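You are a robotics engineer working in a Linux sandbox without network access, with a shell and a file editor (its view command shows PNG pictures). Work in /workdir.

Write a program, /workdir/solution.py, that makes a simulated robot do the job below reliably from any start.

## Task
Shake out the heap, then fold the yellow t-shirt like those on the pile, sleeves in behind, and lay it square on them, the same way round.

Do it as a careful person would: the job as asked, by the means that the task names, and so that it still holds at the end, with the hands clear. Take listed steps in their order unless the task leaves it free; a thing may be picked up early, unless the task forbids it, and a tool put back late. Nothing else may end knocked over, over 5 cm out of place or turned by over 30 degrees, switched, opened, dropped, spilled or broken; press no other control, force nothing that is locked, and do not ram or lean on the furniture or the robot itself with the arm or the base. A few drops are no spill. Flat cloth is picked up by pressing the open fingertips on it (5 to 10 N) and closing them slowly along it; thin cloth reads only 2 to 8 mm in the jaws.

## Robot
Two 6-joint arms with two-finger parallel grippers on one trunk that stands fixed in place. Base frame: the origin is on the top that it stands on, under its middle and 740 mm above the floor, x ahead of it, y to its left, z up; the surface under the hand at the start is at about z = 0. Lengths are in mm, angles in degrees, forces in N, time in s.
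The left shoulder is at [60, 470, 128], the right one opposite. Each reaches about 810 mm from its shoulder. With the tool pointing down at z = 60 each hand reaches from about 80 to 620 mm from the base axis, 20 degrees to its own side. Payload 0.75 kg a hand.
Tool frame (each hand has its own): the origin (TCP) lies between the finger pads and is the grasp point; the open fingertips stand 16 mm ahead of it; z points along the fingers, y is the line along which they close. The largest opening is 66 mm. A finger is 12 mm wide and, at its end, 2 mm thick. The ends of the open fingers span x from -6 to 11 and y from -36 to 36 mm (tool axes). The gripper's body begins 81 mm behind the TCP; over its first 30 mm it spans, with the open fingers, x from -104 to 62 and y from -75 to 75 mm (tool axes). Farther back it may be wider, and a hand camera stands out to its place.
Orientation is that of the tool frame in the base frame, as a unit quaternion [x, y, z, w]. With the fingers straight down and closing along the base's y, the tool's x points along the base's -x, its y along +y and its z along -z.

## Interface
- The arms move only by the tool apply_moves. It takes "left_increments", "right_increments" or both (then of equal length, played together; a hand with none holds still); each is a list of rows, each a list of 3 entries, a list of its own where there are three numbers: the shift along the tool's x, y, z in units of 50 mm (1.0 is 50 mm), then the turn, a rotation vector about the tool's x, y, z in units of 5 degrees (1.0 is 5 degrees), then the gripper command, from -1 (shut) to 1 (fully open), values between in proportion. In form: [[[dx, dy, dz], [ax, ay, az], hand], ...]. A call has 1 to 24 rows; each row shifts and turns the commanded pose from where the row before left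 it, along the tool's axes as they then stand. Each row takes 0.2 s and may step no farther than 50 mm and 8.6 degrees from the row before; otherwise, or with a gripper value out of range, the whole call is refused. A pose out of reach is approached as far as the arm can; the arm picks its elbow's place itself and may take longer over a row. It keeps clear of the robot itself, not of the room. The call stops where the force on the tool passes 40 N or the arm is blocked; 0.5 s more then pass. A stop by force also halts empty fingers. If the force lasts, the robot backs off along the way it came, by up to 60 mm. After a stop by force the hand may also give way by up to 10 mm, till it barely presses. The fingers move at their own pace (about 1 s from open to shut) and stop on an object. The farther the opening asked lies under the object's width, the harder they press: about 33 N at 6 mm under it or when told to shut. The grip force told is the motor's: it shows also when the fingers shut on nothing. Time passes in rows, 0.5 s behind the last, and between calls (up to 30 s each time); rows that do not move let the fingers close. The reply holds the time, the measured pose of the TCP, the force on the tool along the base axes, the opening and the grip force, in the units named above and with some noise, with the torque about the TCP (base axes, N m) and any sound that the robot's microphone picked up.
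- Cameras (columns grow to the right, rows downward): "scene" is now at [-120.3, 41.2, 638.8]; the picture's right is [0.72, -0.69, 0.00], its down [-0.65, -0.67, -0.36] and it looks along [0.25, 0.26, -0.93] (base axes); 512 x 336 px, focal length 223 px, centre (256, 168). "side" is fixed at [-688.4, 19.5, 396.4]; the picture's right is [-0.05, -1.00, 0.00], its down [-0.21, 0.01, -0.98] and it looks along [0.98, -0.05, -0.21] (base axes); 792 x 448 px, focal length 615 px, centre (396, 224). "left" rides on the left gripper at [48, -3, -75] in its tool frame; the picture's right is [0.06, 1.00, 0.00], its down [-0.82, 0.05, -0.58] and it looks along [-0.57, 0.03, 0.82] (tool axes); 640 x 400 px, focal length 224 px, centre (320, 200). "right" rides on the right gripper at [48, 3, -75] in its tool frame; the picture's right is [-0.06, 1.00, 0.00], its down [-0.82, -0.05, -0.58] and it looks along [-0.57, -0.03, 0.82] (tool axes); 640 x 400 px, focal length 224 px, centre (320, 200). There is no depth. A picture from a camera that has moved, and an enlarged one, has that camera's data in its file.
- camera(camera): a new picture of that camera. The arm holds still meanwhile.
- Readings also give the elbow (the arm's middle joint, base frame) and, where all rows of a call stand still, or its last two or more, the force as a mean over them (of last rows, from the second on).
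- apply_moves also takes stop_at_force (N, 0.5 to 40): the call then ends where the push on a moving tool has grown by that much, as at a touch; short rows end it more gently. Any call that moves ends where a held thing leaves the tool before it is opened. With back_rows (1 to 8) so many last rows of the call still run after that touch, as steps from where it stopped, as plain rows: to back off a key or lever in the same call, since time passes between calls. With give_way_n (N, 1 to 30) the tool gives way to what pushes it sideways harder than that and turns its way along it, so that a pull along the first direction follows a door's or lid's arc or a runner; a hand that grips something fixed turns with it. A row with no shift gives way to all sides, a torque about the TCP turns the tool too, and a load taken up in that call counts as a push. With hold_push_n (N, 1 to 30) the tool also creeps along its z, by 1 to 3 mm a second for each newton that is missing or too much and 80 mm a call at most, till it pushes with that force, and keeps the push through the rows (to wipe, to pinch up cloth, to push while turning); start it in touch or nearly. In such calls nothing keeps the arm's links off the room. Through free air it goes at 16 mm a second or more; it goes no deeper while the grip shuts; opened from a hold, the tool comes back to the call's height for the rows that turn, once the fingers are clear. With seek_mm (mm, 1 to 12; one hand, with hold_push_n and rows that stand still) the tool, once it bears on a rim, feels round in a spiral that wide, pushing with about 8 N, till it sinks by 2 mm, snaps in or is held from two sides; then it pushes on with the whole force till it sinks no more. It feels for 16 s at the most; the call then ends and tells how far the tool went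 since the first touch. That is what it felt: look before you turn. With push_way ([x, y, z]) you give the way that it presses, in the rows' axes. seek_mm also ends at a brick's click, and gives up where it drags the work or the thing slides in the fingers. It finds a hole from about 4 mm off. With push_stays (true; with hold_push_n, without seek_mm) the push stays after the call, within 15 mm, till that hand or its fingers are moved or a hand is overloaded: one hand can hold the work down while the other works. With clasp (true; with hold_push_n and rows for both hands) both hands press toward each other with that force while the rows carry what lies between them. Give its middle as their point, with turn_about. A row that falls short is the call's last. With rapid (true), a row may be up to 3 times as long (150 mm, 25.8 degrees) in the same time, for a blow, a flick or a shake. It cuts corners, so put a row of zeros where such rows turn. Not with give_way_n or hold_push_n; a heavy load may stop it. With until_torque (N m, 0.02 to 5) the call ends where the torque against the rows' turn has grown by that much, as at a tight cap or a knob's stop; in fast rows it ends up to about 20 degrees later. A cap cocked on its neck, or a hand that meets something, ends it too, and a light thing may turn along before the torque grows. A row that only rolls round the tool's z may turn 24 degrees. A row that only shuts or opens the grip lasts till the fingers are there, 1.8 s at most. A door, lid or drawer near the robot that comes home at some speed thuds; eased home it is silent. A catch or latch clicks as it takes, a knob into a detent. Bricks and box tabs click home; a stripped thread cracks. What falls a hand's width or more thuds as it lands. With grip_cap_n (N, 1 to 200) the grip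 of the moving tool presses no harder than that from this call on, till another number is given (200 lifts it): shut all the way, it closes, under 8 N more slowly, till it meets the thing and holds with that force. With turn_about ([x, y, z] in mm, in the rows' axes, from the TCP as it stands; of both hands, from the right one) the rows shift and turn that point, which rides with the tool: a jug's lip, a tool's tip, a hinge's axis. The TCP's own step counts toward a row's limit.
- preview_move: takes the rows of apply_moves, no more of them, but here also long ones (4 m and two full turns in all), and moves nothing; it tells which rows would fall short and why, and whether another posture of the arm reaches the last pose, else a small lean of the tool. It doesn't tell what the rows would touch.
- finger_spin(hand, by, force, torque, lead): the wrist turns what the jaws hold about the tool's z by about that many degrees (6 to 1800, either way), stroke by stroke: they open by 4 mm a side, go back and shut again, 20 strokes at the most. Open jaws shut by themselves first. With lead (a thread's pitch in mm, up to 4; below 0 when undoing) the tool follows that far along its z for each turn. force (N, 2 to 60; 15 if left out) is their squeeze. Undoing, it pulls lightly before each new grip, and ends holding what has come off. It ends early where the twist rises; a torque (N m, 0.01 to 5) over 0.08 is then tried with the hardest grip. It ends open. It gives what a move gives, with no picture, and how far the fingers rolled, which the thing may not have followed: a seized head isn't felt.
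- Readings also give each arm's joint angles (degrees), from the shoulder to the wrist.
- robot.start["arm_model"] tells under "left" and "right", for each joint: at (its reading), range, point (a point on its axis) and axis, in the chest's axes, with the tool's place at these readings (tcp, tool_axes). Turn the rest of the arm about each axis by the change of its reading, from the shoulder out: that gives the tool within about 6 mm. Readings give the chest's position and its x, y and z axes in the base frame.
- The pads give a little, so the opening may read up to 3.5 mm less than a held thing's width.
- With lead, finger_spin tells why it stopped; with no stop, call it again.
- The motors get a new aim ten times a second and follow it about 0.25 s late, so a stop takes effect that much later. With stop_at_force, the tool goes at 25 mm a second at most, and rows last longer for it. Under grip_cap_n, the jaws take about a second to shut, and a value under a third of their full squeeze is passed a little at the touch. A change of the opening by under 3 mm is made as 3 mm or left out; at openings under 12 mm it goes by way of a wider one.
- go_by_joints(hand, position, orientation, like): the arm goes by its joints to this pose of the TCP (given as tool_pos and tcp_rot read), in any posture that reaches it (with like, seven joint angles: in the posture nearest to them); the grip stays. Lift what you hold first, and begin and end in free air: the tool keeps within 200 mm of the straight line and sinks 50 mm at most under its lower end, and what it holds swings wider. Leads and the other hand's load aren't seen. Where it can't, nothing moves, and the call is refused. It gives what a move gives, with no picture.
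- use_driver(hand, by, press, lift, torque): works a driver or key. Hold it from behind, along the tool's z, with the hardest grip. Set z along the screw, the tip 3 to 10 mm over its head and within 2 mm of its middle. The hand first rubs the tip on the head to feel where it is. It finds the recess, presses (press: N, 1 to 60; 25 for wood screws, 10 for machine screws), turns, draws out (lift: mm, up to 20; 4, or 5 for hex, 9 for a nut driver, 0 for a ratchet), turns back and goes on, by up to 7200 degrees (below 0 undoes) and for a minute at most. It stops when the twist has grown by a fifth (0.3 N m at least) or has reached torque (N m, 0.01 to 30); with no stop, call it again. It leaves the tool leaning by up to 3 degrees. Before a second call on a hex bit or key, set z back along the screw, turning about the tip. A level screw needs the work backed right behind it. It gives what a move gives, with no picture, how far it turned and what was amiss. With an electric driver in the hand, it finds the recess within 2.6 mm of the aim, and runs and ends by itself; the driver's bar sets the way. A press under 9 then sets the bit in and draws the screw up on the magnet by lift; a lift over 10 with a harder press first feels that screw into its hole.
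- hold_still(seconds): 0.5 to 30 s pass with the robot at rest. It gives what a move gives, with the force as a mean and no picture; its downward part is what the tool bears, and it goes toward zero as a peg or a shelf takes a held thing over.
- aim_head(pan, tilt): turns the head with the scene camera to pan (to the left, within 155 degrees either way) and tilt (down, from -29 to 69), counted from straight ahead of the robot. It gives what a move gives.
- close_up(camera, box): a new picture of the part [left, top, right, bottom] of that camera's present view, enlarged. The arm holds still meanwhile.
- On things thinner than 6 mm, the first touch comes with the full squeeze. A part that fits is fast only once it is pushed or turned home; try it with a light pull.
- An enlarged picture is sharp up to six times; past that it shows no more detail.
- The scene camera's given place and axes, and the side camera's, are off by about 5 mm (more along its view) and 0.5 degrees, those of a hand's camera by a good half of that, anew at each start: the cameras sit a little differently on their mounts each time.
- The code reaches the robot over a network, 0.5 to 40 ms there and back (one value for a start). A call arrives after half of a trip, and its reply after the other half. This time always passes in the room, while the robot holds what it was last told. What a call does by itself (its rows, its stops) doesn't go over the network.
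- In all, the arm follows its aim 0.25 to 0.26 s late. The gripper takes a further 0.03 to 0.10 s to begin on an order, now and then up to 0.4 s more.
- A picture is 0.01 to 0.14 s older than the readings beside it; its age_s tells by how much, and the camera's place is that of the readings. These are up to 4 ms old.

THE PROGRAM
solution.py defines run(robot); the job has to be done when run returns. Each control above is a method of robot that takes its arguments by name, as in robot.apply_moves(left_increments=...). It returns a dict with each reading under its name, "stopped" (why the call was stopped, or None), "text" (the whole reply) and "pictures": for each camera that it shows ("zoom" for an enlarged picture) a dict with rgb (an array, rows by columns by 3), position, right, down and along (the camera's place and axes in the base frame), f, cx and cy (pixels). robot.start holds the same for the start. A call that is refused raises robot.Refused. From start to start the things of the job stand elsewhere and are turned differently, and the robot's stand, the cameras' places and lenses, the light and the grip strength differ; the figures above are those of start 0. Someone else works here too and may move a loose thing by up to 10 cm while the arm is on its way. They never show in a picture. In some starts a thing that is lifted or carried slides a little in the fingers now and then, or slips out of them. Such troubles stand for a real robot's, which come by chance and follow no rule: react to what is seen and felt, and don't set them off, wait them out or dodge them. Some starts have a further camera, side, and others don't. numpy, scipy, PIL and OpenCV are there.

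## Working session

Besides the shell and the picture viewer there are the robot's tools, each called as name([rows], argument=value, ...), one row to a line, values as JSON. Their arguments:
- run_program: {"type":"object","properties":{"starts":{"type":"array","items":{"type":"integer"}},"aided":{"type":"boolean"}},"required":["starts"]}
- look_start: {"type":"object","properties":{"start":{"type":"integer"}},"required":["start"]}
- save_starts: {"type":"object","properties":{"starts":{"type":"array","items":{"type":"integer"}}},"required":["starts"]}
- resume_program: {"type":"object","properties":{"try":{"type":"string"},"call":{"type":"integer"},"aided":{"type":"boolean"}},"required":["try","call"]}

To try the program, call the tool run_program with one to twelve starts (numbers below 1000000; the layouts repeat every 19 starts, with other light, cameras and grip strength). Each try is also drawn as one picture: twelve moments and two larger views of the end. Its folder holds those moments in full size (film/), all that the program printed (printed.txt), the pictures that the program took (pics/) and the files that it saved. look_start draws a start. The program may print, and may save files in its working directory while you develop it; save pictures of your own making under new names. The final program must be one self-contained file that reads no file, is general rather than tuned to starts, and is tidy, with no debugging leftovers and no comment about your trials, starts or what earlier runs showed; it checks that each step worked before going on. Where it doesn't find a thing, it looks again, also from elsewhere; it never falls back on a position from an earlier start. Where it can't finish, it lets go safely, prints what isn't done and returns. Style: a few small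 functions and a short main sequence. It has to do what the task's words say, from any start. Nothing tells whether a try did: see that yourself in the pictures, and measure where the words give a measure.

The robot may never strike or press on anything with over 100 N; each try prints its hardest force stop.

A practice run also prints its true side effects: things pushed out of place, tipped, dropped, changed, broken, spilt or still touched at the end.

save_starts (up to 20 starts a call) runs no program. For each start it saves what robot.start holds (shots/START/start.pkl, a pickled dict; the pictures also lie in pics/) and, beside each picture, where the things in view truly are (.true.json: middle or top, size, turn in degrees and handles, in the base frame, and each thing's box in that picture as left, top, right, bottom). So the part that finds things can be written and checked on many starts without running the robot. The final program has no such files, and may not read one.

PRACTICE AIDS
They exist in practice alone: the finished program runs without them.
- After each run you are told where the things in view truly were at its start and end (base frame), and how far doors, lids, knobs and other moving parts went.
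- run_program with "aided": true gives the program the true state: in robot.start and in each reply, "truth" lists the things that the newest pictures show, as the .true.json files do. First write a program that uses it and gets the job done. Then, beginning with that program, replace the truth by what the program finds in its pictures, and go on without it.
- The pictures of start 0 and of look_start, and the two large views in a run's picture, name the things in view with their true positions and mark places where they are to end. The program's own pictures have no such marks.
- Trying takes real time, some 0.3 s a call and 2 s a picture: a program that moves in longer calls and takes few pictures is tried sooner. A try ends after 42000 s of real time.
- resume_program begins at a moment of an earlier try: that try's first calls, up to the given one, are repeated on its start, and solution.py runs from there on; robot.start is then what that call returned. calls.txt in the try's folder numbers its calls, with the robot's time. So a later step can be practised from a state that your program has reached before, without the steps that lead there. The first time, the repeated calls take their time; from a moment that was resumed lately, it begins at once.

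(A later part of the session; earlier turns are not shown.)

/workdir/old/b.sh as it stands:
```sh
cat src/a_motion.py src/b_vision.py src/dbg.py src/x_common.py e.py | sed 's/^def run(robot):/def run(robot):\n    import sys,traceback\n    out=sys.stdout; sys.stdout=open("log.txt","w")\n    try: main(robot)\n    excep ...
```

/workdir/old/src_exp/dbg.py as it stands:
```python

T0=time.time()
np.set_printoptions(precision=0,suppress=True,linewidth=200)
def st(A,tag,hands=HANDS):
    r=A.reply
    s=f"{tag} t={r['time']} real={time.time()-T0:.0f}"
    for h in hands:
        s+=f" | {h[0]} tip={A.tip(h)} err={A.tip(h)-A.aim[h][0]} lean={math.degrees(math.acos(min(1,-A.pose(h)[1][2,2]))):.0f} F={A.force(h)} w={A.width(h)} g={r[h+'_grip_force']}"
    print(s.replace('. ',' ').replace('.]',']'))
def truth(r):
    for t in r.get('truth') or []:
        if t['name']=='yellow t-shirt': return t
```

```bash
cd /workdir && wc -l src/*.py && cat src/d_task.py
```

```text
  289 src/a_motion.py
  232 src/b_vision.py
   86 src/c_hands.py
  310 src/d_task.py
   78 src/dbg.py
  995 total


def calibrate(arms, eyes):
    """Touches the bare table with both hands and shifts the camera so that it sees them where they are read."""
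    arms.park()
    eyes.look()
    cloth = GRID[eyes.cloth]
    for x in (450, 500, 400, 300, 200):
        spots = {"left": Spot(np.array([x, 200.0]), toward(-90)), "right": Spot(np.array([x, 20.0]), toward(90))}
        if all((np.linalg.norm(cloth - spot.place, axis=1) > 70).all() for spot in spots.values()):
            break
    else:
        return
    arms.grip.update({h: SHUT for h in HANDS})
    touch_down(arms, {h: spots[h].place for h in HANDS}, {h: pinch_axes(h, spots[h], 25) for h in HANDS})
    errors = []
    for hand in HANDS:
        tip, axes = arms.pose(hand)
        tip = at(tip + 2.5 * axes[:, 0], 0)
        seen = fingertip_in(eyes.close_up(tip[0] + [-90, 90], tip[1] + [-80, 80]), tip, axes)
        if seen is not None and np.linalg.norm(tip - seen) < 28:
            errors.append(tip - seen)
    if errors:
        eyes.offset = eyes.offset + np.mean(errors, axis=0)
    arms.by(HANDS, 80 * UP)


def survey(arms, eyes):
    """Clears the view and looks at the table, from other sides too if the pile or the shirt does not show."""
    arms.park()
    for pan in (0, -20, 20, 0):
        if pan != eyes.pan:
            eyes.turn_to(pan)
        eyes.look()
        if (eyes.find_pile() or eyes.pile) and blobs(eyes.cloth & ~eyes.pile_area):
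            break
    return GRID[eyes.shirt()]


def farthest_corner(points, origin):
    """The spot at the corner farthest from `origin` that the left hand can pinch."""
    rest = points
    while len(rest):
        corner = rest[np.argmax(np.linalg.norm(rest - origin, axis=1))]
        spot = spot_at(points, corner)
        if pinch_axes("left", spot) is not None:
            return spot
        rest = rest[np.linalg.norm(rest - corner, axis=1) > 90]
    raise Mishap("the shirt lies out of reach")


def pick_up(arms, eyes):
    """Takes the shirt in the left hand: a heap by its top, anything flatter by the corner nearest the robot."""
    points = survey(arms, eyes)
    if np.linalg.norm(points - points.mean(0), axis=1).max() < 170:
        arms.grip["left"] = OPEN
        arms.reach({"left": at(eyes.raised(points.mean(0), 60.0), 175)}).by(["left"], -110 * UP).run()
        shut(arms, ["left"])
        if arms.holding():
            return
        release(arms, ["left"]).by(["left"], 70 * UP)
        points = survey(arms, eyes)
    pinch(arms, {"left": farthest_corner(points, FAR_AHEAD)}, 0.5)


def take_by_ends(arms, eyes):
    """Shakes the shirt from the left hand and trails it out, until it hangs at full length; the right takes its far end."""
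    end = np.array([540.0, 400.0])
    for _ in range(4):
        arms.by(["left"], 90 * UP).reach({"left": (200, 90, 630), "right": PARK["right"]}, 30)
        shake(arms, ["left"]).reach({"left": (140, 30, 540)}, 30).reach({"left": at(end, 35)}).run()
        eyes.look()
        points = GRID[eyes.shirt()]
        spot = farthest_corner(points, end)
        if np.linalg.norm(spot.place - end) > 445 and pinch_axes("right", spot) is not None:
            return pinch(arms, {"right": spot}, 0.4)
        release(arms, ["left"], 0.6)
        pinch(arms, {"left": spot}, 0.4)
    raise Mishap("the shirt does not hang out to its length")


def drape(arms):
    """Spreads the shirt between the hands, shakes it and draws it away from the robot over the table."""
    span = arms.span() + 8
    z, left, angle = (445, (168, 315), 84) if span > 400 else (510, (200, 260), 90)
    arms.by(HANDS, 60 * UP).reach(pair((270, 130), 90, z, span))
    shake(arms, HANDS).reach(pair(left - toward(angle) * span / 2, angle, z - 5, span))
    arms.reach(pair((535, 145), 90, 35, span), 20).reach(pair((635, 135), 90, 30, span), 38).run()


def next_hold(arms, eyes):
    """The spots of the draped shirt that the hands should change to: none if they have its hem, None if no change helps."""
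    eyes.look()
    cloth = eyes.shirt()
    points, tips = GRID[cloth], {h: arms.tip(h)[:2] + (10, 0) for h in HANDS}
    overlap, corners = fit_draped(cloth, tips["left"], tips["right"])
    if overlap < 0.86:
        return None
    hem, cuffs = sorted(corners[:2], key=lambda c: -c.place[1]), sorted(corners[2:], key=lambda c: c.free)
    on_hem, on_cuff = ([h for h in HANDS if any(np.linalg.norm(c.place - tips[h]) < 85 for c in kind)] for kind in (hem, cuffs))
    if len(on_hem) == 2:
        wanted = {}
    elif hem[0].free and hem[1].free:
        wanted = dict(zip(HANDS, hem))
    elif len(on_cuff) == 1 and cuffs[1].free:
        wanted = {OTHER[on_cuff[0]]: cuffs[1]}
    elif on_hem:
        wanted = {OTHER[on_hem[0]]: max(hem, key=lambda c: np.linalg.norm(c.place - tips[on_hem[0]]))}
    else:
        return None
    spots = {h: corner_near(points, corner.place, corner.way) for h, corner in wanted.items()}
    return spots if all(pinch_axes(h, spot) is not None for h, spot in spots.items()) else None


def take_by_hem(arms, eyes):
    """From any hold with both hands, changes the hold until each hand has a corner of the hem."""
    tucks = 0
    for _ in range(9):
        drape(arms)
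        spots = next_hold(arms, eyes)
        points = GRID[eyes.shirt()]
        if spots is None:
            release(arms, HANDS, 0.3).reach({"right": PARK["right"]})
            pinch(arms, {"left": farthest_corner(points, FAR_AHEAD)}, 0.4)
            take_by_ends(arms, eyes)
        elif len(spots) == 2 and tucks < 2 and any(tucked_under(points, spot) for spot in spots.values()):
            tucks += 1
        else:
            if spots:
                pinch(release(arms, spots, 0.3), spots)
            if len(spots) != 1 and 250 < arms.span() < 370:
                return
    raise Mishap("the hem was not found")


def lay_out(arms):
    """Hangs the shirt by its hem and lays it flat, the collar away from the robot."""
    span = np.clip(arms.span() + 10, 310, 345)
    arms.by(HANDS, 60 * UP).reach(pair((340, 120), 90, 520, span), 50).reach(pair((610, 120), 90, 515, span), 90).run()
    arms.reach(pair((160, 126), 90, 35, span)).to(pair((100, 126), 90, 10, span)).run()
    release(arms, HANDS)


def body_of(points):
    """The outline of the laid-out shirt along its centre line, and that line's t."""
    rough = Outline(points, 0.0)
    stations = rough.near + np.arange(30, 251, 20)
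    middles = [rough.edges(s).mean() for s in stations]
    shape = Outline(points, math.degrees(math.atan(np.polyfit(stations, middles, 1)[0])))
    return shape, np.median([shape.edges(shape.near + s).mean() for s in range(30, 251, 20)])


def collar_of(shape, centre):
    """The t of the collar's middle, and by how much the far edge differs from the pattern's there."""
    ts = np.arange(-112.0, 113.0, 8.0)
    neckline = np.interp(abs(ts), HALF_PATTERN[:3:-1, 1], HALF_PATTERN[:3:-1, 0])
    fits = []
    for middle in centre + np.arange(-30.0, 31.0, 2.0):
        gaps = [shape.s[abs(shape.t - middle - t) < 3].max(initial=0) for t in ts] - neckline
        fits.append((abs(gaps - np.polyval(np.polyfit(ts, gaps, 1), ts)).mean(), middle))
    return min(fits)[::-1]


def lies_flat(shape, centre):
    widths = [np.ptp(shape.edges(shape.near + s)) for s in range(50, 231, 20)]
    collar, misfit = collar_of(shape, centre)
    return (322 < min(widths) and max(widths) < 385 and 452 < np.ptp(shape.ends(centre - 100)) < 505
            and abs(collar - centre) < 17 and misfit < 3.5)


def print_offset(eyes, shape, centre):
    """How far the chest print lies off the centre line; None if it does not show."""
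    marks = GRID[ink(eyes.plan, eyes.shirt()) > 0.12]
    s, t = marks @ shape.along - shape.near, marks @ shape.across - centre
    inked = np.histogram2d(s, t, bins=(10, 6), range=((240, 400), (-48, 48)))[0] > 1
    if inked.mean() < 0.3:
        return None
    return abs(np.percentile(t[(s > 235) & (s < 400) & (abs(t) < 75)], [15, 85]).mean())


def lay_face_up(arms, eyes):
    """Shakes the shirt out and lays it down until it is smooth and face up. Gives its outline and centre line.

    Begun anew from its left hem corner, it shows the same face again; from its right cuff, the other."""
    pick_up(arms, eyes)
    for _ in range(4):
        take_by_ends(arms, eyes)
        take_by_hem(arms, eyes)
        lay_out(arms)
        points = survey(arms, eyes)
        shape, centre = body_of(points)
        offset = print_offset(eyes, shape, centre)
        face_up = offset is not None
        if face_up and offset < 15 and lies_flat(shape, centre):
            return shape, centre
        pinch(arms, {"left": farthest_corner(points, (1500, -1000) if face_up else (200, 1500))}, 0.4)
    raise Mishap("the shirt does not lie flat and face up")


def fold_sides_under(arms, eyes, shape, centre):
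    """Lifts the shirt along its right fold line, so that this side hangs behind, and lays it over its own left side."""
    shoulder, hem = collar_of(shape, centre)[0] - 94, centre - 100
    pinch(arms, {"left": Spot(shape.place(shape.ends(shoulder)[1] - 18, shoulder), -shape.along),
                 "right": Spot(shape.place(shape.ends(hem)[0] + 13, hem), shape.along)})
    span, sweep = arms.span() + 6, np.array([247.0, 175.0])

    def line(ys, z):
        near = 615 - span
        return {"left": (near + math.sqrt(span**2 - (ys[0] - ys[1])**2), 15 + ys[0], z), "right": (near, 15 + ys[1], z + 8)}

    for tolerance in (11, 13, 18):
        arms.by(HANDS, 60 * UP).to(line(sweep - (243, 175), 385)).to(line(sweep, 205), step=30).run()
        for ys, z in (((145, 125), 145), ((92, 86), 75), ((32, 30), 24), ((0, 0), 10)):
            arms.to(line(ys, z), step=30)
        arms.run()
        eyes.look()
        excess = np.ptp(Outline(GRID[eyes.shirt()], 0.0).edges(428)) - STRIP_WIDTH
        if abs(excess) < tolerance:
            return release(arms, HANDS, -0.3)
        sweep = sweep - np.clip(2 * excess, (-45, -20), 45)
    raise Mishap("the sides did not fold to the pile's width")


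def fold_onto_pile(arms, eyes):
    """Lifts the strip across its middle, its ends still on the table, and draws it onto the pile, the collar half on top."""
    strip = Outline(survey(arms, eyes))
    widths = [np.ptp(strip.edges(s)) for s in np.linspace(strip.near + 25, strip.far - 60, 14)]
    if not (465 < strip.length < 520 and 160 < min(widths) and max(widths) < 225):
        raise Mishap("the sides are not folded neatly")
    if eyes.pile is None:
        raise Mishap("the pile is not to be seen")
    fold = (strip.near + strip.far) / 2 - 7
    right, left = strip.edges(fold)
    pinch(arms, {"left": Spot(strip.place(fold + 2, left - 44), -strip.across),
                 "right": Spot(strip.place(fold - 2, right + 44), strip.across)}, OPEN, least_lean=30, level=4.0)
    span, tilt = arms.span() + 6, (arms.tip("left") - arms.tip("right"))[2] / 2

    def line(middle, angle, z):
        tips = pair(middle, angle + 90, z, span)
        return {"left": tips["left"] + tilt * UP, "right": tips["right"] - tilt * UP}

    for shift, z in ((25, 72), (120, 172), (165, 172), (-100, 160)):
        arms.to(line(strip.place(fold + shift, (right + left) / 2), strip.angle, z), step=35)
    pile, angle = eyes.pile_for_arms()
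    way = toward(angle)
    arms.to(line(pile + 170 * way + 220 * toward(90 + min(angle, 0)), (strip.angle + angle) / 2, 172), step=35)
    arms.to(line(pile + 170 * way - 15 * toward(angle + 90), angle, 168), step=35).run()
    clear_of_mast = {"left": turned(tool_axes(angle - 90), at(toward(130), 0), 35), "right": tool_axes(angle + 90, 5)}
    arms.carry([line(pile + shift * way, angle, z) for shift, z in OVER_PILE], clear_of_mast)
    release(arms, HANDS, -0.1).by(HANDS, np.array([60.0, 0.0, 100.0]))


def fault_on_pile(arms, eyes):
    """What is amiss with the shirt as it lies on the pile, or None."""
    arms.park()
    eyes.look()
    if len(blobs(eyes.cloth)) != 1:
        return "the shirt did not stay on the pile"
    cloth = eyes.on_pile(blobs(eyes.cloth)[0]) > 0.5
    (near, far), (right, left) = PILE_S[cloth.any(1)][[0, -1]], PILE_T[cloth.any(0)][[0, -1]]
    # The flanks that face the camera add to the outline.
    if max(-near - 15, far) > FOLDED_LENGTH / 2 + 24 or max(-right, left - 8) > FOLDED_WIDTH / 2 + 24:
        return "the shirt stands out beyond the pile's edges"
    neck, clearness = collar_seam(eyes.on_pile(ink(eyes.plan, eyes.cloth)))
    if clearness < 0.016 or abs(neck[1] + 2) > 23:
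        return "the collar does not show in the middle"
    return None


def take_back(arms, eyes):
    """If the shirt is on the pile, lifts it off by its top layers, with the fingertips above the shirts beneath it."""
    eyes.look()
    if eyes.pile is None or len(blobs(eyes.cloth)) != 1:
        return
    pile, angle = eyes.pile_for_arms()
    spot = Spot(pile + 50 * toward(angle), toward(angle + 90))
    axes = {"right": pinch_axes("right", spot)}
    for z in (54, 47, 40, 33):
        arms.grip["right"] = 0.4
        arms.to({"right": at(spot.place, 120)}, axes).run()
        arms.carry([{"right": at(spot.place, z)}])
        shut(arms, ["right"])
        arms.by(["right"], 30 * UP).run()
        if arms.holding():
            arms.reach({"right": at(pile + 150 * toward(angle), 480)}, 30).run()
            break
    put_down(arms)


def run(robot):
    arms, eyes = Arms(robot), Eyes(robot)
    folded = False
    for attempt in range(ATTEMPTS):
        try:
            if attempt == 0:
                calibrate(arms, eyes)
            if folded:
                take_back(arms, eyes)
            folded = False
            fold_sides_under(arms, eyes, *lay_face_up(arms, eyes))
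            folded = True
            fold_onto_pile(arms, eyes)
            fault = fault_on_pile(arms, eyes)
        except (Mishap, robot.Refused) as mishap:
            fault = str(mishap)
            put_down(arms)
        if fault is None or arms.reply["time"] > TIME_FOR_ATTEMPTS:
            break
        print(f"This attempt failed: {fault}.")
    print("The shirt lies folded on the pile." if fault is None else f"Not done, it is not neatly folded on the pile: {fault}.")
```

```bash
cd /workdir && cat src/a_motion.py && cat src/dbg.py && cat b.sh
```

```text
"""Shakes out a heaped t-shirt, folds it with the sleeves in behind, and lays it on the pile.

The shirt is regrasped until it hangs by its hem, and is laid out face up. It is then lifted along its right fold line
and laid down in a loop that turns both sides under. Last, it is lifted across its middle and drawn onto the pile.
Lengths are in mm and angles in degrees, in the base frame.
"""
import math
import re
from collections import namedtuple

import cv2
import numpy as np
from scipy import ndimage
from scipy.spatial.transform import Rotation

ATTEMPTS, TIME_FOR_ATTEMPTS = 7, 750.0
HANDS = ("left", "right")
OTHER = {"left": "right", "right": "left"}
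OPEN, SHUT = 1.0, -1.0
PLAIN_ROW, RAPID_ROW = (49.5, 8.5), (146.0, 25.0)
UP = np.array([0.0, 0.0, 1.0])
PARK = {"left": np.array([350.0, 440.0, 215.0]), "right": np.array([330.0, -400.0, 185.0])}
FAR_AHEAD = np.array([1500.0, 140.0])
SHOULDER = {"left": np.array([60.0, 470.0, 128.0]), "right": np.array([60.0, -470.0, 128.0])}
UPPER_ARM, FOREARM, WRIST_TO_TIP, TCP_TO_TIP = 305.9, 300.0, 216.0, 16.0
# Balls round the gripper: x, y, z in tool axes from the fingertips, and radius.
GRIPPER = np.array([[-5, 0, -55, 28], [-8, 48, -108, 30], [-8, -48, -108, 30], [-60, 0, -122, 22], [-97, 0, -118, 26],
                    [45, 0, -93, 16], [-10, 0, -160, 36], [0, 0, -216, 45]], float)
# Bounds of the free room over the table.
SIDE_WALL, BACK_WALL, SHELF_FRONT, SHELF_UNDERSIDE, RIGHT_FOOT_EDGE = 572.0, 675.0, 370.0, 640.0, -368.0

# The plan view of the table: its cell size, the height it is drawn at, and the place of each cell.
CELL, CLOTH_LEVEL = 2.0, 4.0
GRID = np.stack(np.meshgrid(np.arange(740, -80, -CELL), np.arange(620, -560, -CELL), indexing="ij"), -1)
# The parts of the table, as x and y ranges, that the plan is put together from.
TILES = [((-80, 700), (-560, 620)), ((200, 680), (-380, 20)), ((-80, 260), (-380, 20)), ((-20, 260), (-20, 380)),
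         ((230, 680), (-20, 420))]
# The places, along and across the pile from its middle, at which it is drawn.
PILE_S = PILE_T = np.arange(-200, 201, CELL)

# The flat shirt, as (distance from the hem, distance from the centre line); its hem corners and cuffs, and where they point.
HALF_PATTERN = np.array([(0, 175), (288, 179), (285, 212), (375, 259), (450, 148), (488, 62), (478, 0)], float)
PATTERN = np.vstack([HALF_PATTERN, HALF_PATTERN[-2::-1] * [1, -1]])
CORNERS = np.array([[(0, 175), (-0.7, 0.7)], [(0, -175), (-0.7, -0.7)], [(350, 246), (0, 1)], [(350, -246), (0, -1)]])
FOLDED_LENGTH, FOLDED_WIDTH = 244.0, 215.0
# The sides are folded in a little farther than that, as they spread again when the shirt is lifted.
STRIP_WIDTH = 192.0
# The way of the last fold, along the pile from its middle and in height: high at first, so as not to drag the pile along.
OVER_PILE = ((125, 208), (45, 212), (-25, 158), (-78, 96), (-97, 66))

Corner = namedtuple("Corner", "place way free")
Spot = namedtuple("Spot", "place inward")


class Mishap(Exception):
    """A step did not work."""


def unit(v):
    v = np.asarray(v, float)
    return v / max(np.linalg.norm(v), 1e-9)


def heading(v):
    return math.degrees(math.atan2(v[1], v[0]))


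def toward(angle):
    return np.array([math.cos(math.radians(angle)), math.sin(math.radians(angle))])


def wrap(angle, period=360.0):
    return (angle + period / 2) % period - period / 2


def at(xy, z):
    return np.array([xy[0], xy[1], z], float)


def tool_axes(yaw, lean=0.0):
    """Fingers down, then leaning toward the heading `yaw`; they close across that heading."""
    return Rotation.from_euler("ZY", [yaw, 180.0 - lean], degrees=True).as_matrix()


def turned(axes, about, angle):
    return Rotation.from_rotvec(unit(about) * angle, degrees=True).as_matrix() @ axes


def outward(hand, point):
    return heading(np.asarray(point)[:2] - SHOULDER[hand][:2])


def possible(hand, tip, axes, other=None):
    """For each of several tool axes: whether the arm reaches the tip with them, clear of the room and the mast."""
    wrist = tip - WRIST_TO_TIP * axes[:, :, 2]
    w = wrist - SHOULDER[hand]
    far = np.linalg.norm(w, axis=1)
    good = (far > 150) & (far < UPPER_ARM + FOREARM - 10)
    far = np.clip(far, 150, UPPER_ARM + FOREARM - 10)
    waist, rise = np.arctan2(w[:, 1], w[:, 0]), np.arctan2(w[:, 2], np.hypot(w[:, 0], w[:, 1]))
    shoulder = math.radians(78.75) - rise - np.arccos((UPPER_ARM**2 + far**2 - FOREARM**2) / (2 * UPPER_ARM * far))
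    slope = rise - np.arccos((FOREARM**2 + far**2 - UPPER_ARM**2) / (2 * FOREARM * far))
    forearm = np.stack([np.cos(slope) * np.cos(waist), np.cos(slope) * np.sin(waist), np.sin(slope)], 1)
    across = np.stack([-np.sin(waist), np.cos(waist), 0 * waist], 1)
    m = np.stack([np.cross(across, forearm), across, forearm], 1) @ axes
    twist = wrap(np.arctan2(m[:, 1, 2], m[:, 0, 2]), math.pi)
    bend = np.degrees(np.arctan2(m[:, 0, 2] * np.cos(twist) + m[:, 1, 2] * np.sin(twist), m[:, 2, 2]))
    good &= (shoulder < math.radians(68)) & (abs(twist) < 1.3) & (bend > -100) & (bend < 120) & (np.hypot(w[:, 0], w[:, 1]) > 110)
    good &= SHOULDER[hand][1] - (20 - 300 * np.sin(shoulder)) * np.sin(waist) + 50 * abs(np.cos(waist)) < SIDE_WALL
    balls = [(tip + axes @ ball[:3], ball[3]) for ball in GRIPPER]
    if other is not None and np.linalg.norm(other[0] - tip) < 330:
        theirs = other[0] + GRIPPER[:, :3] @ other[1].T
        for centre, radius in balls:
            good &= (np.linalg.norm(centre[:, None] - theirs, axis=2) > radius + GRIPPER[:, 3] + 12).all(1)
    balls += [(wrist - back * forearm, 35) for back in (50, 100, 150, 200)]
    for centre, radius in balls:
        x, y, z = centre.T
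        good &= (z > radius + 8 + min(tip[2], 0)) & (x + radius < BACK_WALL) & (y + radius < SIDE_WALL)
        good &= (x + radius < SHELF_FRONT) | (z + radius < SHELF_UNDERSIDE)
        good &= np.hypot(x + 0.15 * (z - 70), y) > radius + np.where(z < 125, 48, 35)
    return good


TILTS = Rotation.from_rotvec([at(toward(way) * tilt, 0) for tilt in range(0, 112, 3)
                              for way in np.linspace(0, 360, min(1 + 2 * tilt, 48), endpoint=False)], degrees=True).as_matrix()


def within_reach(hand, tip, axes, other=None):
    """The tool axes, tilted as little as the arm needs to bring the fingertips there."""
    for tilts in np.split(TILTS, [1, 250]):
        good = possible(hand, tip, axes @ tilts, other)
        if good.any():
            return axes @ tilts[np.argmax(good)]
    return axes


def postures(poses):
    """The hands' (tip, axes), tilted as far as needed; the right hand makes room for the left."""
    found = {}
    for hand in sorted(poses):
        tip, axes = poses[hand]
        found[hand] = tip, within_reach(hand, tip, axes, found.get("left"))
    return found


def increment(start, end):
    """The shift of the TCP and the turn from one (tip, axes) to another, in the first one's axes."""
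    shift = end[0] - start[0] - TCP_TO_TIP * (end[1] - start[1])[:, 2]
    return start[1].T @ shift, Rotation.from_matrix(start[1].T @ end[1]).as_rotvec(degrees=True)


def steps(start, end, limit):
    """Even steps of the hands from one set of poses to another, none longer than `limit` (mm, degrees)."""
    moves = {h: increment(start[h], end[h]) for h in end}
    count = max(1, math.ceil(np.max(np.linalg.norm(list(moves.values()), axis=2) / limit)))
    return [{h: (start[h][0] + (end[h][0] - start[h][0]) * part,
                 start[h][1] @ Rotation.from_rotvec(moves[h][1] * part, degrees=True).as_matrix()) for h in end}
            for part in np.arange(1, count + 1) / count]


def natural(tips, lean=0.0):
    """Tool axes that face away from each hand's shoulder."""
    return {hand: tool_axes(outward(hand, tip), lean) for hand, tip in tips.items()}


def pair(middle, angle, z, span):
    """Places for both hands, the left one toward `angle` from their middle."""
    half = toward(angle) * span / 2
    return {"left": at(middle + half, z), "right": at(middle - half, z)}


class Arms:
    """Collects a path for the fingertips of both hands, in the base frame, and runs it."""

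    def __init__(self, robot):
        self.robot = robot
        self.reply = robot.start
        self.grip = {h: OPEN if self.width(h) > 20 else SHUT for h in HANDS}
        self.aim = {h: self.pose(h) for h in HANDS}
        self.commanded = dict(self.aim)
        self.axes = {h: self.aim[h][1] for h in HANDS}
        self.path, self.adrift = [], True

    def pose(self, hand):
        axes = Rotation.from_quat(self.reply[hand + "_tcp_rot"]).as_matrix()
        return self.reply[hand + "_tool_pos"] + TCP_TO_TIP * axes[:, 2], axes

    def tip(self, hand):
        return self.pose(hand)[0]

    def span(self):
        return np.linalg.norm(self.tip("left") - self.tip("right"))

    def width(self, hand):
        return self.reply[hand + "_width"]

    def push(self, hand):
        return self.reply[hand + "_wrist_force"][2]

    def holding(self):
        return [h for h in HANDS if self.grip[h] == SHUT and self.width(h) > 0.6]

    def park(self):
        """Clears the table. After a stop the commanded poses are known only roughly, so they are set anew there."""
        self.reach(PARK).run()
        for hand, axes in natural(PARK).items() if self.adrift else ():
            self.reply = self.robot.go_by_joints(hand=hand, position=(PARK[hand] - TCP_TO_TIP * axes[:, 2]).tolist(),
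                                                 orientation=Rotation.from_matrix(axes).as_quat().tolist())
            self.aim[hand] = self.commanded[hand] = self.pose(hand) if self.reply["stopped"] else (PARK[hand], axes)
        self.adrift = False

    def to(self, tips, axes=None, step=45.0):
        """Adds a straight leg of `step` mm a row. The hands keep their wished axes where they can."""
        self.axes.update(axes or {})
        limit = PLAIN_ROW if step < 50 else RAPID_ROW
        goals = postures({h: (np.array(p, float), self.axes[h]) for h, p in tips.items()})
        for poses in steps(self.aim, goals, (step, 0.93 * limit[1])):
            for part in steps(self.aim, postures(poses), limit):
                self.add(part)
        return self

    def reach(self, tips, lean=0.0):
        return self.to(tips, natural(tips, lean))

    def by(self, hands, shift, step=45.0):
        return self.to({h: self.aim[h][0] + shift for h in hands}, step=step)

    def carry(self, route, axes=None):
        """Follows the route in short legs, each aimed beyond its end by as much as the soft arms then trail."""
        sank = False
        for tips in route:
            start = {h: self.tip(h) for h in tips}
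            sinks = np.mean([start[h][2] - tips[h][2] for h in tips]) > 20
            count = math.ceil(max(np.linalg.norm(tips[h] - start[h]) for h in tips) / 36)
            for part in np.arange(1, count + 1) / count:
                # Friction holds the arms up as they begin to sink.
                most_sag, sank = 12 if sinks and not sank else 45, sinks
                lag = {h: np.clip(self.aim[h][0] - self.tip(h), -15, (15, 15, most_sag)) for h in tips}
                self.to({h: start[h] + part * (tips[h] - start[h]) + lag[h] for h in tips}, axes, 40).run()

    def nudge(self, shifts):
        """Adds one short row without any turn."""
        return self.add({h: (self.aim[h][0] + shift, self.aim[h][1]) for h, shift in shifts.items()})

    def add(self, poses):
        if poses:
            self.path.append((poses, dict(self.grip)))
        self.aim = {**self.aim, **poses}
        return self

    def run(self):
        """Runs the path. It goes on after a row that fell short, or where the fingers let go of a fold that they only brushed."""
        path, self.path = self.path, []
        held = {h for h in self.holding() if self.width(h) < 20 and all(grip[h] == SHUT for _, grip in path)}
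        trouble, breaks = None, 0
        while path and not trouble:
            trouble, done = self.send(path[:24])
            path = path[done:]
            if path and done < 24:
                breaks += 1
                trouble = trouble or ("the way is out of reach" if breaks > 12 else None)
                path[:1] = [(poses, path[0][1]) for poses in steps(self.commanded, path[0][0], PLAIN_ROW)]
            if not held <= set(self.holding()):
                trouble = "the shirt slipped out of the fingers"
        self.aim = dict(self.commanded)
        if trouble:
            self.axes = {h: self.aim[h][1] for h in HANDS}
            raise Mishap(trouble)

    def send(self, path):
        """Runs one call; gives what stopped it, if anything, and the number of rows done."""
        rows, rapid, passed = {h: [] for poses, _ in path for h in poses}, False, []
        for poses, grip in path:
            for hand in rows:
                start, end = self.commanded[hand], poses.get(hand, self.commanded[hand])
                shift, spin = increment(start, end)
                rows[hand].append([(shift / 50).tolist(), (spin / 5).tolist(), grip[hand]])
                rapid |= np.linalg.norm(shift) > PLAIN_ROW[0] + 0.4 or np.linalg.norm(spin) > PLAIN_ROW[1] + 0.05
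                self.commanded[hand] = end
            passed.append(dict(self.commanded))
        self.reply = self.robot.apply_moves(rapid=bool(rapid), **{h + "_increments": rows[h] for h in rows})
        stopped = self.reply["stopped"]
        row = re.search(r"row (\d+).*left the tool", stopped) if stopped else re.search(r"out of reach.*?row (\d+)", self.reply["text"])
        if row:
            self.commanded = passed[int(row[1]) - 1]
        for hand in rows:
            if stopped or hand + " hand out of reach" in self.reply["text"]:
                self.commanded[hand], self.adrift = self.pose(hand), True
        return (None, int(row[1])) if row else (stopped, len(path))


# ---------------- debug hooks (not part of the final program)
import time,sys,traceback,pickle
T0=time.time(); DBG={'n':0,'limit':300,'stage':'','data':[]}
np.set_printoptions(precision=0,suppress=True,linewidth=200)
class TimeUp(Exception): pass
def _f(x):
    if isinstance(x,np.ndarray): return '('+','.join(_f(v) for v in x.ravel())+')' if x.size<7 else f'<{x.shape}>'
    if isinstance(x,(float,np.floating)): return f'{x:.2f}' if abs(x)<1.5 else f'{x:.0f}'
    if isinstance(x,dict): return '{'+' '.join(f'{k[0]}:{_f(v)}' for k,v in x.items())+'}' if len(x)<4 else '{..}'
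    if isinstance(x,(list,tuple)): return '['+' '.join(_f(v) for v in x)+']'
    if isinstance(x,Outline): return f'<a={x.angle:.0f} {x.near:.0f}..{x.far:.0f} L={x.length:.0f}>'
    if isinstance(x,(Arms,Eyes)): return ''
    return str(x)
def st(A,tag=''):
    r=A.reply; s=f"      {tag} t={r['time']} real={time.time()-T0:.0f}"
    for h in HANDS: s+=f" | {h[0]} {_f(A.tip(h))} e{_f((A.tip(h)-A.commanded[h][0]).astype(int))} ln={math.degrees(math.acos(min(1,-A.pose(h)[1][2,2]))):.0f} F{_f(np.array(r[h+'_wrist_force']).astype(int))} w={A.width(h)} g={r[h+'_grip_force']:.0f}"
    print(s+(' STOP '+r['stopped'][:70] if r['stopped'] else ''))
def truth(r):
    for t in r.get('truth') or []:
        if t['name']=='yellow t-shirt': return t
def _send(self,path,f=Arms.send):
    if self.reply['time']>DBG['limit']: raise TimeUp()
    r=f(self,path); DBG['A']=self; st(self,DBG['stage'])
    if 'out of reach' in self.reply.get('text',''): print('  !! short',re.search('out of reach.*',self.reply['text'])[0][45:])
    if DBG['stage'] in('fold_onto_pile','take_back') and self.holding():
        DBG['k']=DBG.get('k',0)+1
        for c in ('scene',)+(('side',) if 'side' in self.robot.start['pictures'] else ()):
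            q=self.robot.camera(camera=c); cv2.imwrite(f"x{DBG['k']:02d}_{c}.png",q['pictures'][c]['rgb'][...,::-1])
        DBG['data'].append(dict(name=f"x{DBG['k']:02d}",truth=q.get('truth'),tips={h:self.tip(h) for h in HANDS},pile=DBG['E'].pile))
    return r
Arms.send=_send
def _edges(self,s,f=Outline.edges):
    r=f(self,s)
    if DBG['stage'].startswith('fold'): print('w%.0f:%.0f'%(s,np.ptp(r)),end=' ')
    return r
Outline.edges=_edges
def _look(self,f=Eyes.look):
    f(self); DBG['n']+=1; name=f"p{DBG['n']:02d}_{DBG['stage']}"; DBG['E']=self
    cv2.imwrite(name+'.png',self.plan[...,::-1])
    r=self.robot.camera(camera='scene'); t=truth(r); A=DBG.get('A')
    DBG['data'].append(dict(name=name,truth=r.get('truth'),tips=A and {h:A.tip(h) for h in HANDS},offset=self.offset,cam=self.view['position'],pile=self.pile))
    print('   LOOK',name,t and _f([t.get(k) for k in ('own_corners','neck','lies_open','top_z')]))
Eyes.look=_look
def _wrap(name,stage):
    f=globals()[name]
    def g(*a,**k):
        old=DBG['stage']
        if stage: DBG['stage']=name; print('>',name,'t=',DBG['A'].reply['time'] if 'A' in DBG else 0)
        if name=='pinch': print('  pinch',_f(list(a)),k or '')
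        try: r=f(*a,**k)
        finally: DBG['stage']=old
        if r is not None and not isinstance(r,Arms): print('  =',name,_f(r))
        return r
    globals()[name]=g
for _n in 'calibrate pick_up take_by_ends drape next_hold lay_face_up lay_out fold_sides_under fold_onto_pile fault_on_pile put_down take_back'.split():
    if _n in globals(): _wrap(_n,True)
for _n in 'pinch fit_draped as_pile fingertip_in lies_flat collar_of print_offset collar_seam body_of'.split():
    if _n in globals(): _wrap(_n,False)
def _wr(hand,tip,axes,other=None,f=within_reach):
    r=f(hand,tip,axes,other)
    if not possible(hand,tip,r[None],other)[0]: print('  !! no posture',hand,_f(tip))
    return r
within_reach=_wr
def zside(robot,name,x0,x1,y0,y1,z,cam='side'):
    if cam not in robot.start['pictures'] and cam=='side' and not DBG.get('side'): return
    pic=robot.camera(camera=cam)['pictures'][cam]; uv=project(pic,[(x,y,zz) for x in (x0,x1) for y in (y0,y1) for zz in (0,z)]); h,w=pic['rgb'].shape[:2]
    p=robot.close_up(camera=cam,box=[int(v) for v in (*np.maximum(uv.min(0),0),*np.minimum(uv.max(0),[w,h]))])['pictures']['zoom']; cv2.imwrite(name+'.png',p['rgb'][...,::-1])
main=run
def run(robot):
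    out=sys.stdout; sys.stdout=open('log.txt','w')
    try:
        main(robot)
        c=DBG['E'].pile[0]
        zside(robot,'end_top',c[0]-170,c[0]+170,c[1]-170,c[1]+170,60,'scene'); zside(robot,'end_side',c[0]-170,c[0]+170,c[1]-170,c[1]+170,100)
    except Exception: traceback.print_exc(file=sys.stdout); print(traceback.format_exc()[-100:],file=out)
    finally: sys.stdout.close(); sys.stdout=out; pickle.dump(DBG['data'],open('data.pkl','wb'))
cat src/a_motion.py src/b_vision.py src/c_hands.py src/d_task.py > final.py; cat final.py src/dbg.py e.py > solution.py
```

```bash
cd /workdir && cat src/c_hands.py && cat src/b_vision.py
```

```text
def pinch_axes(hand, spot, least_lean=0):
    """Tool axes that put both fingertips on the table, closing across the spot's inward way as nearly as the arm can."""
    yaw = outward(hand, spot.place)
    most_lean = np.clip((np.linalg.norm(spot.place - SHOULDER[hand][:2]) - 400) / 4.5, least_lean + 10, 55)
    choices = sorted(((twist, lean) for twist in range(-80, 91, 10) for lean in range(least_lean or -20, int(most_lean) + 1, 5)),
                     key=lambda choice: 3 * abs(choice[0]) + abs(choice[1]))
    axes = np.array([tool_axes(yaw + wrap(heading(spot.inward) + twist - yaw, 180.0), lean) for twist, lean in choices])
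    good = possible(hand, at(spot.place, -10), axes) & possible(hand, at(spot.place, 70), axes)
    return axes[np.argmax(good)] if good.any() else None


def stiffness(arms, hand):
    """How much harder the soft arm presses for each millimetre that it aims lower."""
    return 950.0 / np.linalg.norm((arms.tip(hand) - SHOULDER[hand])[:2])


def depth_for(arms, hand, push):
    """How much lower to aim so as to press with `push` newtons."""
    return np.clip((push - arms.push(hand)) / stiffness(arms, hand), -6, 12) + (2.5 if arms.push(hand) < 5.5 else 0)


def touch_down(arms, places, axes, level=1.0):
    """Lowers the fingertips onto what lies at the places."""
    for height in (70, 27, 9, 0):
        arms.to({h: at(place, level + height) for h, place in places.items()}, axes)
    arms.run()
    for _ in range(2):
        arms.nudge({h: -UP * depth_for(arms, h, 7.0) for h in places if arms.push(h) < 5.5}).run()


def shut(arms, hands):
    """Shuts the fingers. Should they jam on the table, the hands rise a little and go on shutting."""
    arms.grip.update({h: SHUT for h in hands})
    for rises in ((-1.1, 1.1, -1.1, 1.1, -1.1), (1.5, -1.1, 1.1, -1.1, 1.1)):
        for rise in rises:
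            arms.nudge({h: UP * rise for h in hands})
        try:
            return arms.run()
        except Mishap:
            continue


def pinch(arms, spots, opening=0.2, least_lean=0, level=1.0):
    """Presses the open fingertips on the cloth and closes them along it; a hand that misses tries farther in."""
    for push in (10.5, 13.0, 15.0):
        axes = {h: pinch_axes(h, spot, least_lean) for h, spot in spots.items()}
        if any(found is None for found in axes.values()):
            raise Mishap("the place to pinch is out of reach")
        arms.grip.update({h: opening for h in spots})
        touch_down(arms, {h: spot.place for h, spot in spots.items()}, axes, level)
        arms.nudge({h: -UP * depth_for(arms, h, push) for h in spots})
        shut(arms, spots)
        spots = {h: Spot(place + 12 * inward, inward) for h, (place, inward) in spots.items() if arms.width(h) < 1.2}
        if not spots:
            return
    raise Mishap("the fingers did not catch the cloth")


def release(arms, hands, opening=0.0):
    """Opens the fingers and draws them off the cloth."""
    arms.grip.update({h: opening for h in hands})
    for back in (1.1, 1.1, 1.1, 4, 20):
        arms.nudge({h: -back * arms.aim[h][1][:, 2] for h in hands})
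    return arms.by(hands, 45 * UP)


def shake(arms, hands, stroke=65.0):
    for _ in range(2):
        arms.by(hands, -stroke * UP, step=140).by(hands, stroke * UP, step=140)
    return arms


def put_down(arms):
    """Lays down whatever is held, on the free part of the table, and clears the hands."""
    for careful in (True, True, False):
        try:
            held = [h for h in arms.holding() if arms.tip(h)[2] > 60]
            if held and careful:
                hand, other = held[0], OTHER[held[0]]
                release(arms, [other]).reach({other: PARK[other]}).run()
                arms.by([hand], 100 * UP).reach({hand: (220, 80, 540)}, 30).reach({hand: (500, 100, 35)}).run()
            return release(arms, HANDS, OPEN).park()
        except (Mishap, arms.robot.Refused):
            continue


def project(picture, points):
    d = np.asarray(points, float) - picture["position"]
    depth = np.maximum(d @ picture["along"], 1.0)
    return np.stack([picture["cx"] + picture["f"] * (d @ picture["right"]) / depth,
                     picture["cy"] + picture["f"] * (d @ picture["down"]) / depth], -1)


def on_level(picture, pixel, z):
    """The point at height z that a pixel shows."""
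    ray = picture["along"] + np.dot(np.subtract(pixel, (picture["cx"], picture["cy"])) / picture["f"],
                                    [picture["right"], picture["down"]])
    return picture["position"] + ray * (z - picture["position"][2]) / ray[2]


def from_above(pictures, z):
    """The pictures drawn on the level plane at height z; later ones cover earlier ones."""
    points = np.dstack([GRID, np.full(GRID.shape[:2], float(z))])
    plan = np.zeros(points.shape, np.uint8)
    for picture in pictures:
        uv = (project(picture, points) - 0.5).astype(np.float32)
        cv2.remap(picture["rgb"], uv, None, cv2.INTER_LINEAR, plan, cv2.BORDER_TRANSPARENT)
    return plan


def yellow(plan):
    """Where the plan is clearly yellower than the table."""
    rgb = cv2.GaussianBlur(plan.astype(np.float32), (0, 0), 0.8)
    warm = rgb[..., :2].min(2)
    yellowness = (warm - rgb[..., 2]) / np.maximum(warm, 90.0)
    return ndimage.binary_opening(yellowness > 0.19 + 0.7 * np.percentile(yellowness[warm > 90], 40))


def blobs(mask, least=2500.0):
    labels, count = ndimage.label(mask)
    areas = np.bincount(labels.ravel()) * CELL**2
    return [ndimage.binary_fill_holes(labels == k) for k in np.argsort(-areas) if k and areas[k] >= least]


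def cells_at(cells, points):
    return ndimage.map_coordinates(cells.astype(np.float32), np.moveaxis((GRID[0, 0] - points) / CELL, -1, 0), order=1)


def ink(plan, mask):
    """How much darker than the cloth around them its fine lines are: seams and print."""
    red = cv2.GaussianBlur(plan[..., 0].astype(np.float32), (0, 0), 0.5) + 1
    return (1 - red / cv2.morphologyEx(red, cv2.MORPH_CLOSE, np.ones((5, 5)))) * ndimage.binary_erosion(mask, iterations=6)


def pattern_depth(points):
    """How far points lie inside the shirt's pattern; 0 outside."""
    shape = np.zeros((200, 200), np.uint8)
    cv2.fillPoly(shape, [np.int32((PATTERN[:, ::-1] + 300) / 4)], 1)
    index = np.clip((points + 300) / 4, 0, 199).astype(np.int16)
    return 4 * cv2.distanceTransform(shape, cv2.DIST_L2, 3)[index[..., 0], index[..., 1]]


def fit_draped(cloth, left, right):
    """Matches the pattern, doubled along the line between the hands, to the cloth that trails from them.

    Gives the overlap and, for both hem corners and both cuffs, the place, the way it points and whether it lies free."""
    span, middle, along = np.linalg.norm(left - right), (left + right) / 2, unit(left - right)
    frame = np.array([along, [-along[1], along[0]]])
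    probes = np.mgrid[-350:351:12, 24:460:12].reshape(2, -1).T.astype(np.float32)
    seen = cells_at(cloth, middle + probes @ frame) > 0.5
    rim = np.mgrid[10:500:16, -256:257:16].reshape(2, -1).T.astype(np.float32)
    rim = rim[(pattern_depth(rim) > 4) & (pattern_depth(rim) < 24)]
    first, second = (rim[k] for k in np.nonzero(abs(np.linalg.norm(rim[:, None] - rim, axis=2) - span) < 55))
    if not len(first):
        return 0.0, []
    ways = (first - second) / np.linalg.norm(first - second, axis=1, keepdims=True)
    frames, middles = np.stack([ways, ways[:, ::-1] * np.float32([-1, 1])], 1), (first + second)[:, None] / 2
    covered = sum(pattern_depth(middles + probes * np.float32([1, side]) @ frames) for side in (1, -1)) > 0
    overlap = (covered & seen).sum(1) / np.maximum((covered | seen).sum(1), 1)
    k = np.argmax(overlap)
    corners = []
    for place, way in CORNERS:
        place, way = frames[k] @ (place - middles[k, 0]), frames[k] @ way
        free = pattern_depth(middles[k, 0] + place * [1, -1] @ frames[k]) == 0 and abs(place[1]) > 70
        side = [1, np.sign(place[1])]
        corners.append(Corner(middle + place * side @ frame, way * side @ frame, free))
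    return overlap[k], corners


def spot_at(points, corner):
    """The spot to pinch a corner of the points by."""
    inward = unit(points[np.linalg.norm(points - corner, axis=1) < 50].mean(0) - corner)
    return Spot(corner + 15 * inward, inward)


def corner_near(points, guess, way):
    """The spot to pinch the corner by that lies about `guess` and points along `way`."""
    corner = points[np.argmax(points @ way - 0.3 * np.linalg.norm(points - guess, axis=1))]
    if np.linalg.norm(corner - guess) > 130:
        raise Mishap("a corner of the shirt is not where it should be")
    return spot_at(points, corner)


def tucked_under(points, spot):
    """Whether the square corner at the spot looks blunt."""
    near = np.linalg.norm(points - spot.place + 15 * spot.inward, axis=1) < 40
    return 360 * near.sum() * CELL**2 / (math.pi * 40**2) > 128


class Outline:
    """Cloth that lies roughly lengthwise away from the robot, in its own axes: s along it and t to its left."""

    def __init__(self, points, angle=None):
        self.angle = wrap(cv2.minAreaRect(points.astype(np.float32))[2], 90.0) if angle is None else angle
        self.along, self.across = toward(self.angle), toward(self.angle + 90)
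        self.s, self.t = points @ self.along, points @ self.across
        self.near, self.far = np.percentile(self.s, [0.3, 99.9])
        self.length = self.far - self.near

    def place(self, s, t):
        return s * self.along + t * self.across

    def edges(self, s):
        """The right and the left edge at s."""
        band = self.t[abs(self.s - s) < 8]
        if not len(band):
            raise Mishap("the shirt is shorter than it should be")
        return np.array([band.min(), band.max()])

    def ends(self, t):
        """The near and the far end at t."""
        band = self.s[abs(self.t - t) < 8]
        if not len(band):
            raise Mishap("the shirt is narrower than it should be")
        return np.array([band.min(), band.max()])


def as_pile(points):
    """Middle and collar heading of the points if they look like the pile, else None.

    The camera also sees the pile's left flank, so the width is counted from its right edge."""
    shape = Outline(points)
    right, left = np.percentile(shape.t, [0.5, 99.5])
    filled = len(points) * CELL**2 / (shape.length * (left - right))
    if filled > 0.85 and abs(shape.length - FOLDED_LENGTH - 5) < 25 and abs(left - right - FOLDED_WIDTH - 8) < 25:
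        return shape.place(shape.near + FOLDED_LENGTH / 2, right + FOLDED_WIDTH / 2 - 3), shape.angle
    return None


def collar_seam(lines):
    """The (s, t) of the neck at which the lines on a folded shirt best follow the collar's seam, and how dark they are there."""
    lines = ndimage.gaussian_filter(np.clip(lines, 0.0, 0.13), 1.0)
    turns = np.radians(np.arange(-70, 71, 4))
    necks = np.mgrid[80:151:2, -50:51:2].reshape(2, -1).T
    fits = []
    for half_width in (62, 67, 72, 77):
        seams = necks[:, None] + np.stack([-68 * np.cos(turns), half_width * np.sin(turns)], 1)
        darkness = ndimage.map_coordinates(lines, np.moveaxis(seams - PILE_S[0], -1, 0) / CELL, order=1).mean(1)
        fits.append((darkness.max() - np.median(darkness), necks[np.argmax(darkness)]))
    return max(fits, key=lambda fit: fit[0])[::-1]


def fingertip_in(picture, tip, axes):
    """Where the picture shows the shut fingertips that are read at `tip` on the table, or None."""
    grey = cv2.GaussianBlur(picture["rgb"].mean(2).astype(np.float32), (0, 0), 1.0)
    pixels = np.dstack(np.meshgrid(np.arange(grey.shape[1]), np.arange(grey.shape[0]))) + 0.5
    centre = project(picture, tip)
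    near = np.linalg.norm(pixels - centre, axis=2) < 36 * picture["f"] / ((tip - picture["position"]) @ picture["along"])
    finger, table = np.percentile(grey[near], [2, 80])
    if finger > 0.6 * table:
        return None
    dark = pixels[near & (grey < finger + 0.3 * (table - finger))]
    ahead = dark @ unit(project(picture, tip + axes[:, 2]) - centre)
    return on_level(picture, dark[ahead > ahead.max() - 4].mean(0), 0.0)


class Eyes:
    """Finds the shirt and the pile with the head camera."""

    def __init__(self, robot):
        self.robot = robot
        self.offset = np.zeros(3)
        self.pile, self.pile_area = None, np.zeros(GRID.shape[:2], bool)
        self.turn_to(0)

    def turn_to(self, pan):
        self.pan = pan
        self.robot.aim_head(pan=pan, tilt=63)
        self.view = self.robot.camera(camera="scene")["pictures"]["scene"]

    def close_up(self, xs, ys):
        """An enlarged picture of that part of the table, its camera put right by the offset."""
        pixels = project(self.view, [(x, y, 0) for x in xs for y in ys])
        box = [*np.maximum(pixels.min(0) - 3, 0), *np.minimum(pixels.max(0) + 3, self.view["rgb"].shape[1::-1])]
        picture = self.robot.close_up(camera="scene", box=[int(edge) for edge in box])["pictures"]["zoom"]
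        return {**picture, "position": picture["position"] + self.offset}

    def raised(self, points, z):
        """The true places of points of the plan that lie at height z."""
        camera = self.view["position"] + self.offset
        return camera[:2] + (points - camera[:2]) * (camera[2] - z) / (camera[2] - CLOTH_LEVEL)

    def look(self):
        """Draws a new plan of the table."""
        self.plan = from_above([self.close_up(xs, ys) for xs, ys in TILES], CLOTH_LEVEL)
        self.cloth = yellow(self.plan)

    def find_pile(self):
        """Notes the middle and heading for the folded shirt: the pile's, a little aside if it lies at the right arm's foot."""
        for blob in blobs(self.cloth):
            found = as_pile(self.raised(GRID[blob], 32.0))
            if found and found[0][1] < -60:
                middle, angle = found
                corner = middle - FOLDED_LENGTH / 2 * toward(angle) - FOLDED_WIDTH / 2 * toward(angle + 90)
                self.pile = middle + np.clip(RIGHT_FOOT_EDGE - corner[1], 0, 22) * toward(angle + 42), angle
                self.pile_area = ndimage.binary_dilation(blob, iterations=4)
                return True
        return False

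    def pile_for_arms(self):
        """The same for the arms to aim at: the offset was measured farther out, where it is about twice as large."""
        return self.pile[0] - 0.45 * self.offset[:2], self.pile[1]

    def shirt(self):
        """The cells of the plan that the shirt covers."""
        found = blobs(self.cloth & ~self.pile_area)
        if not found:
            raise Mishap("the shirt is not to be seen on the table")
        return found[0]

    def on_pile(self, cells):
        """The plan's cells, drawn in the pile's axes at the height of a shirt that lies on it."""
        middle, angle = self.pile
        camera = self.view["position"] + self.offset
        points = middle + PILE_S[:, None, None] * toward(angle) + PILE_T[:, None] * toward(angle + 90)
        return cells_at(cells, camera[:2] + (points - camera[:2]) * (camera[2] - CLOTH_LEVEL) / (camera[2] - 55))
```

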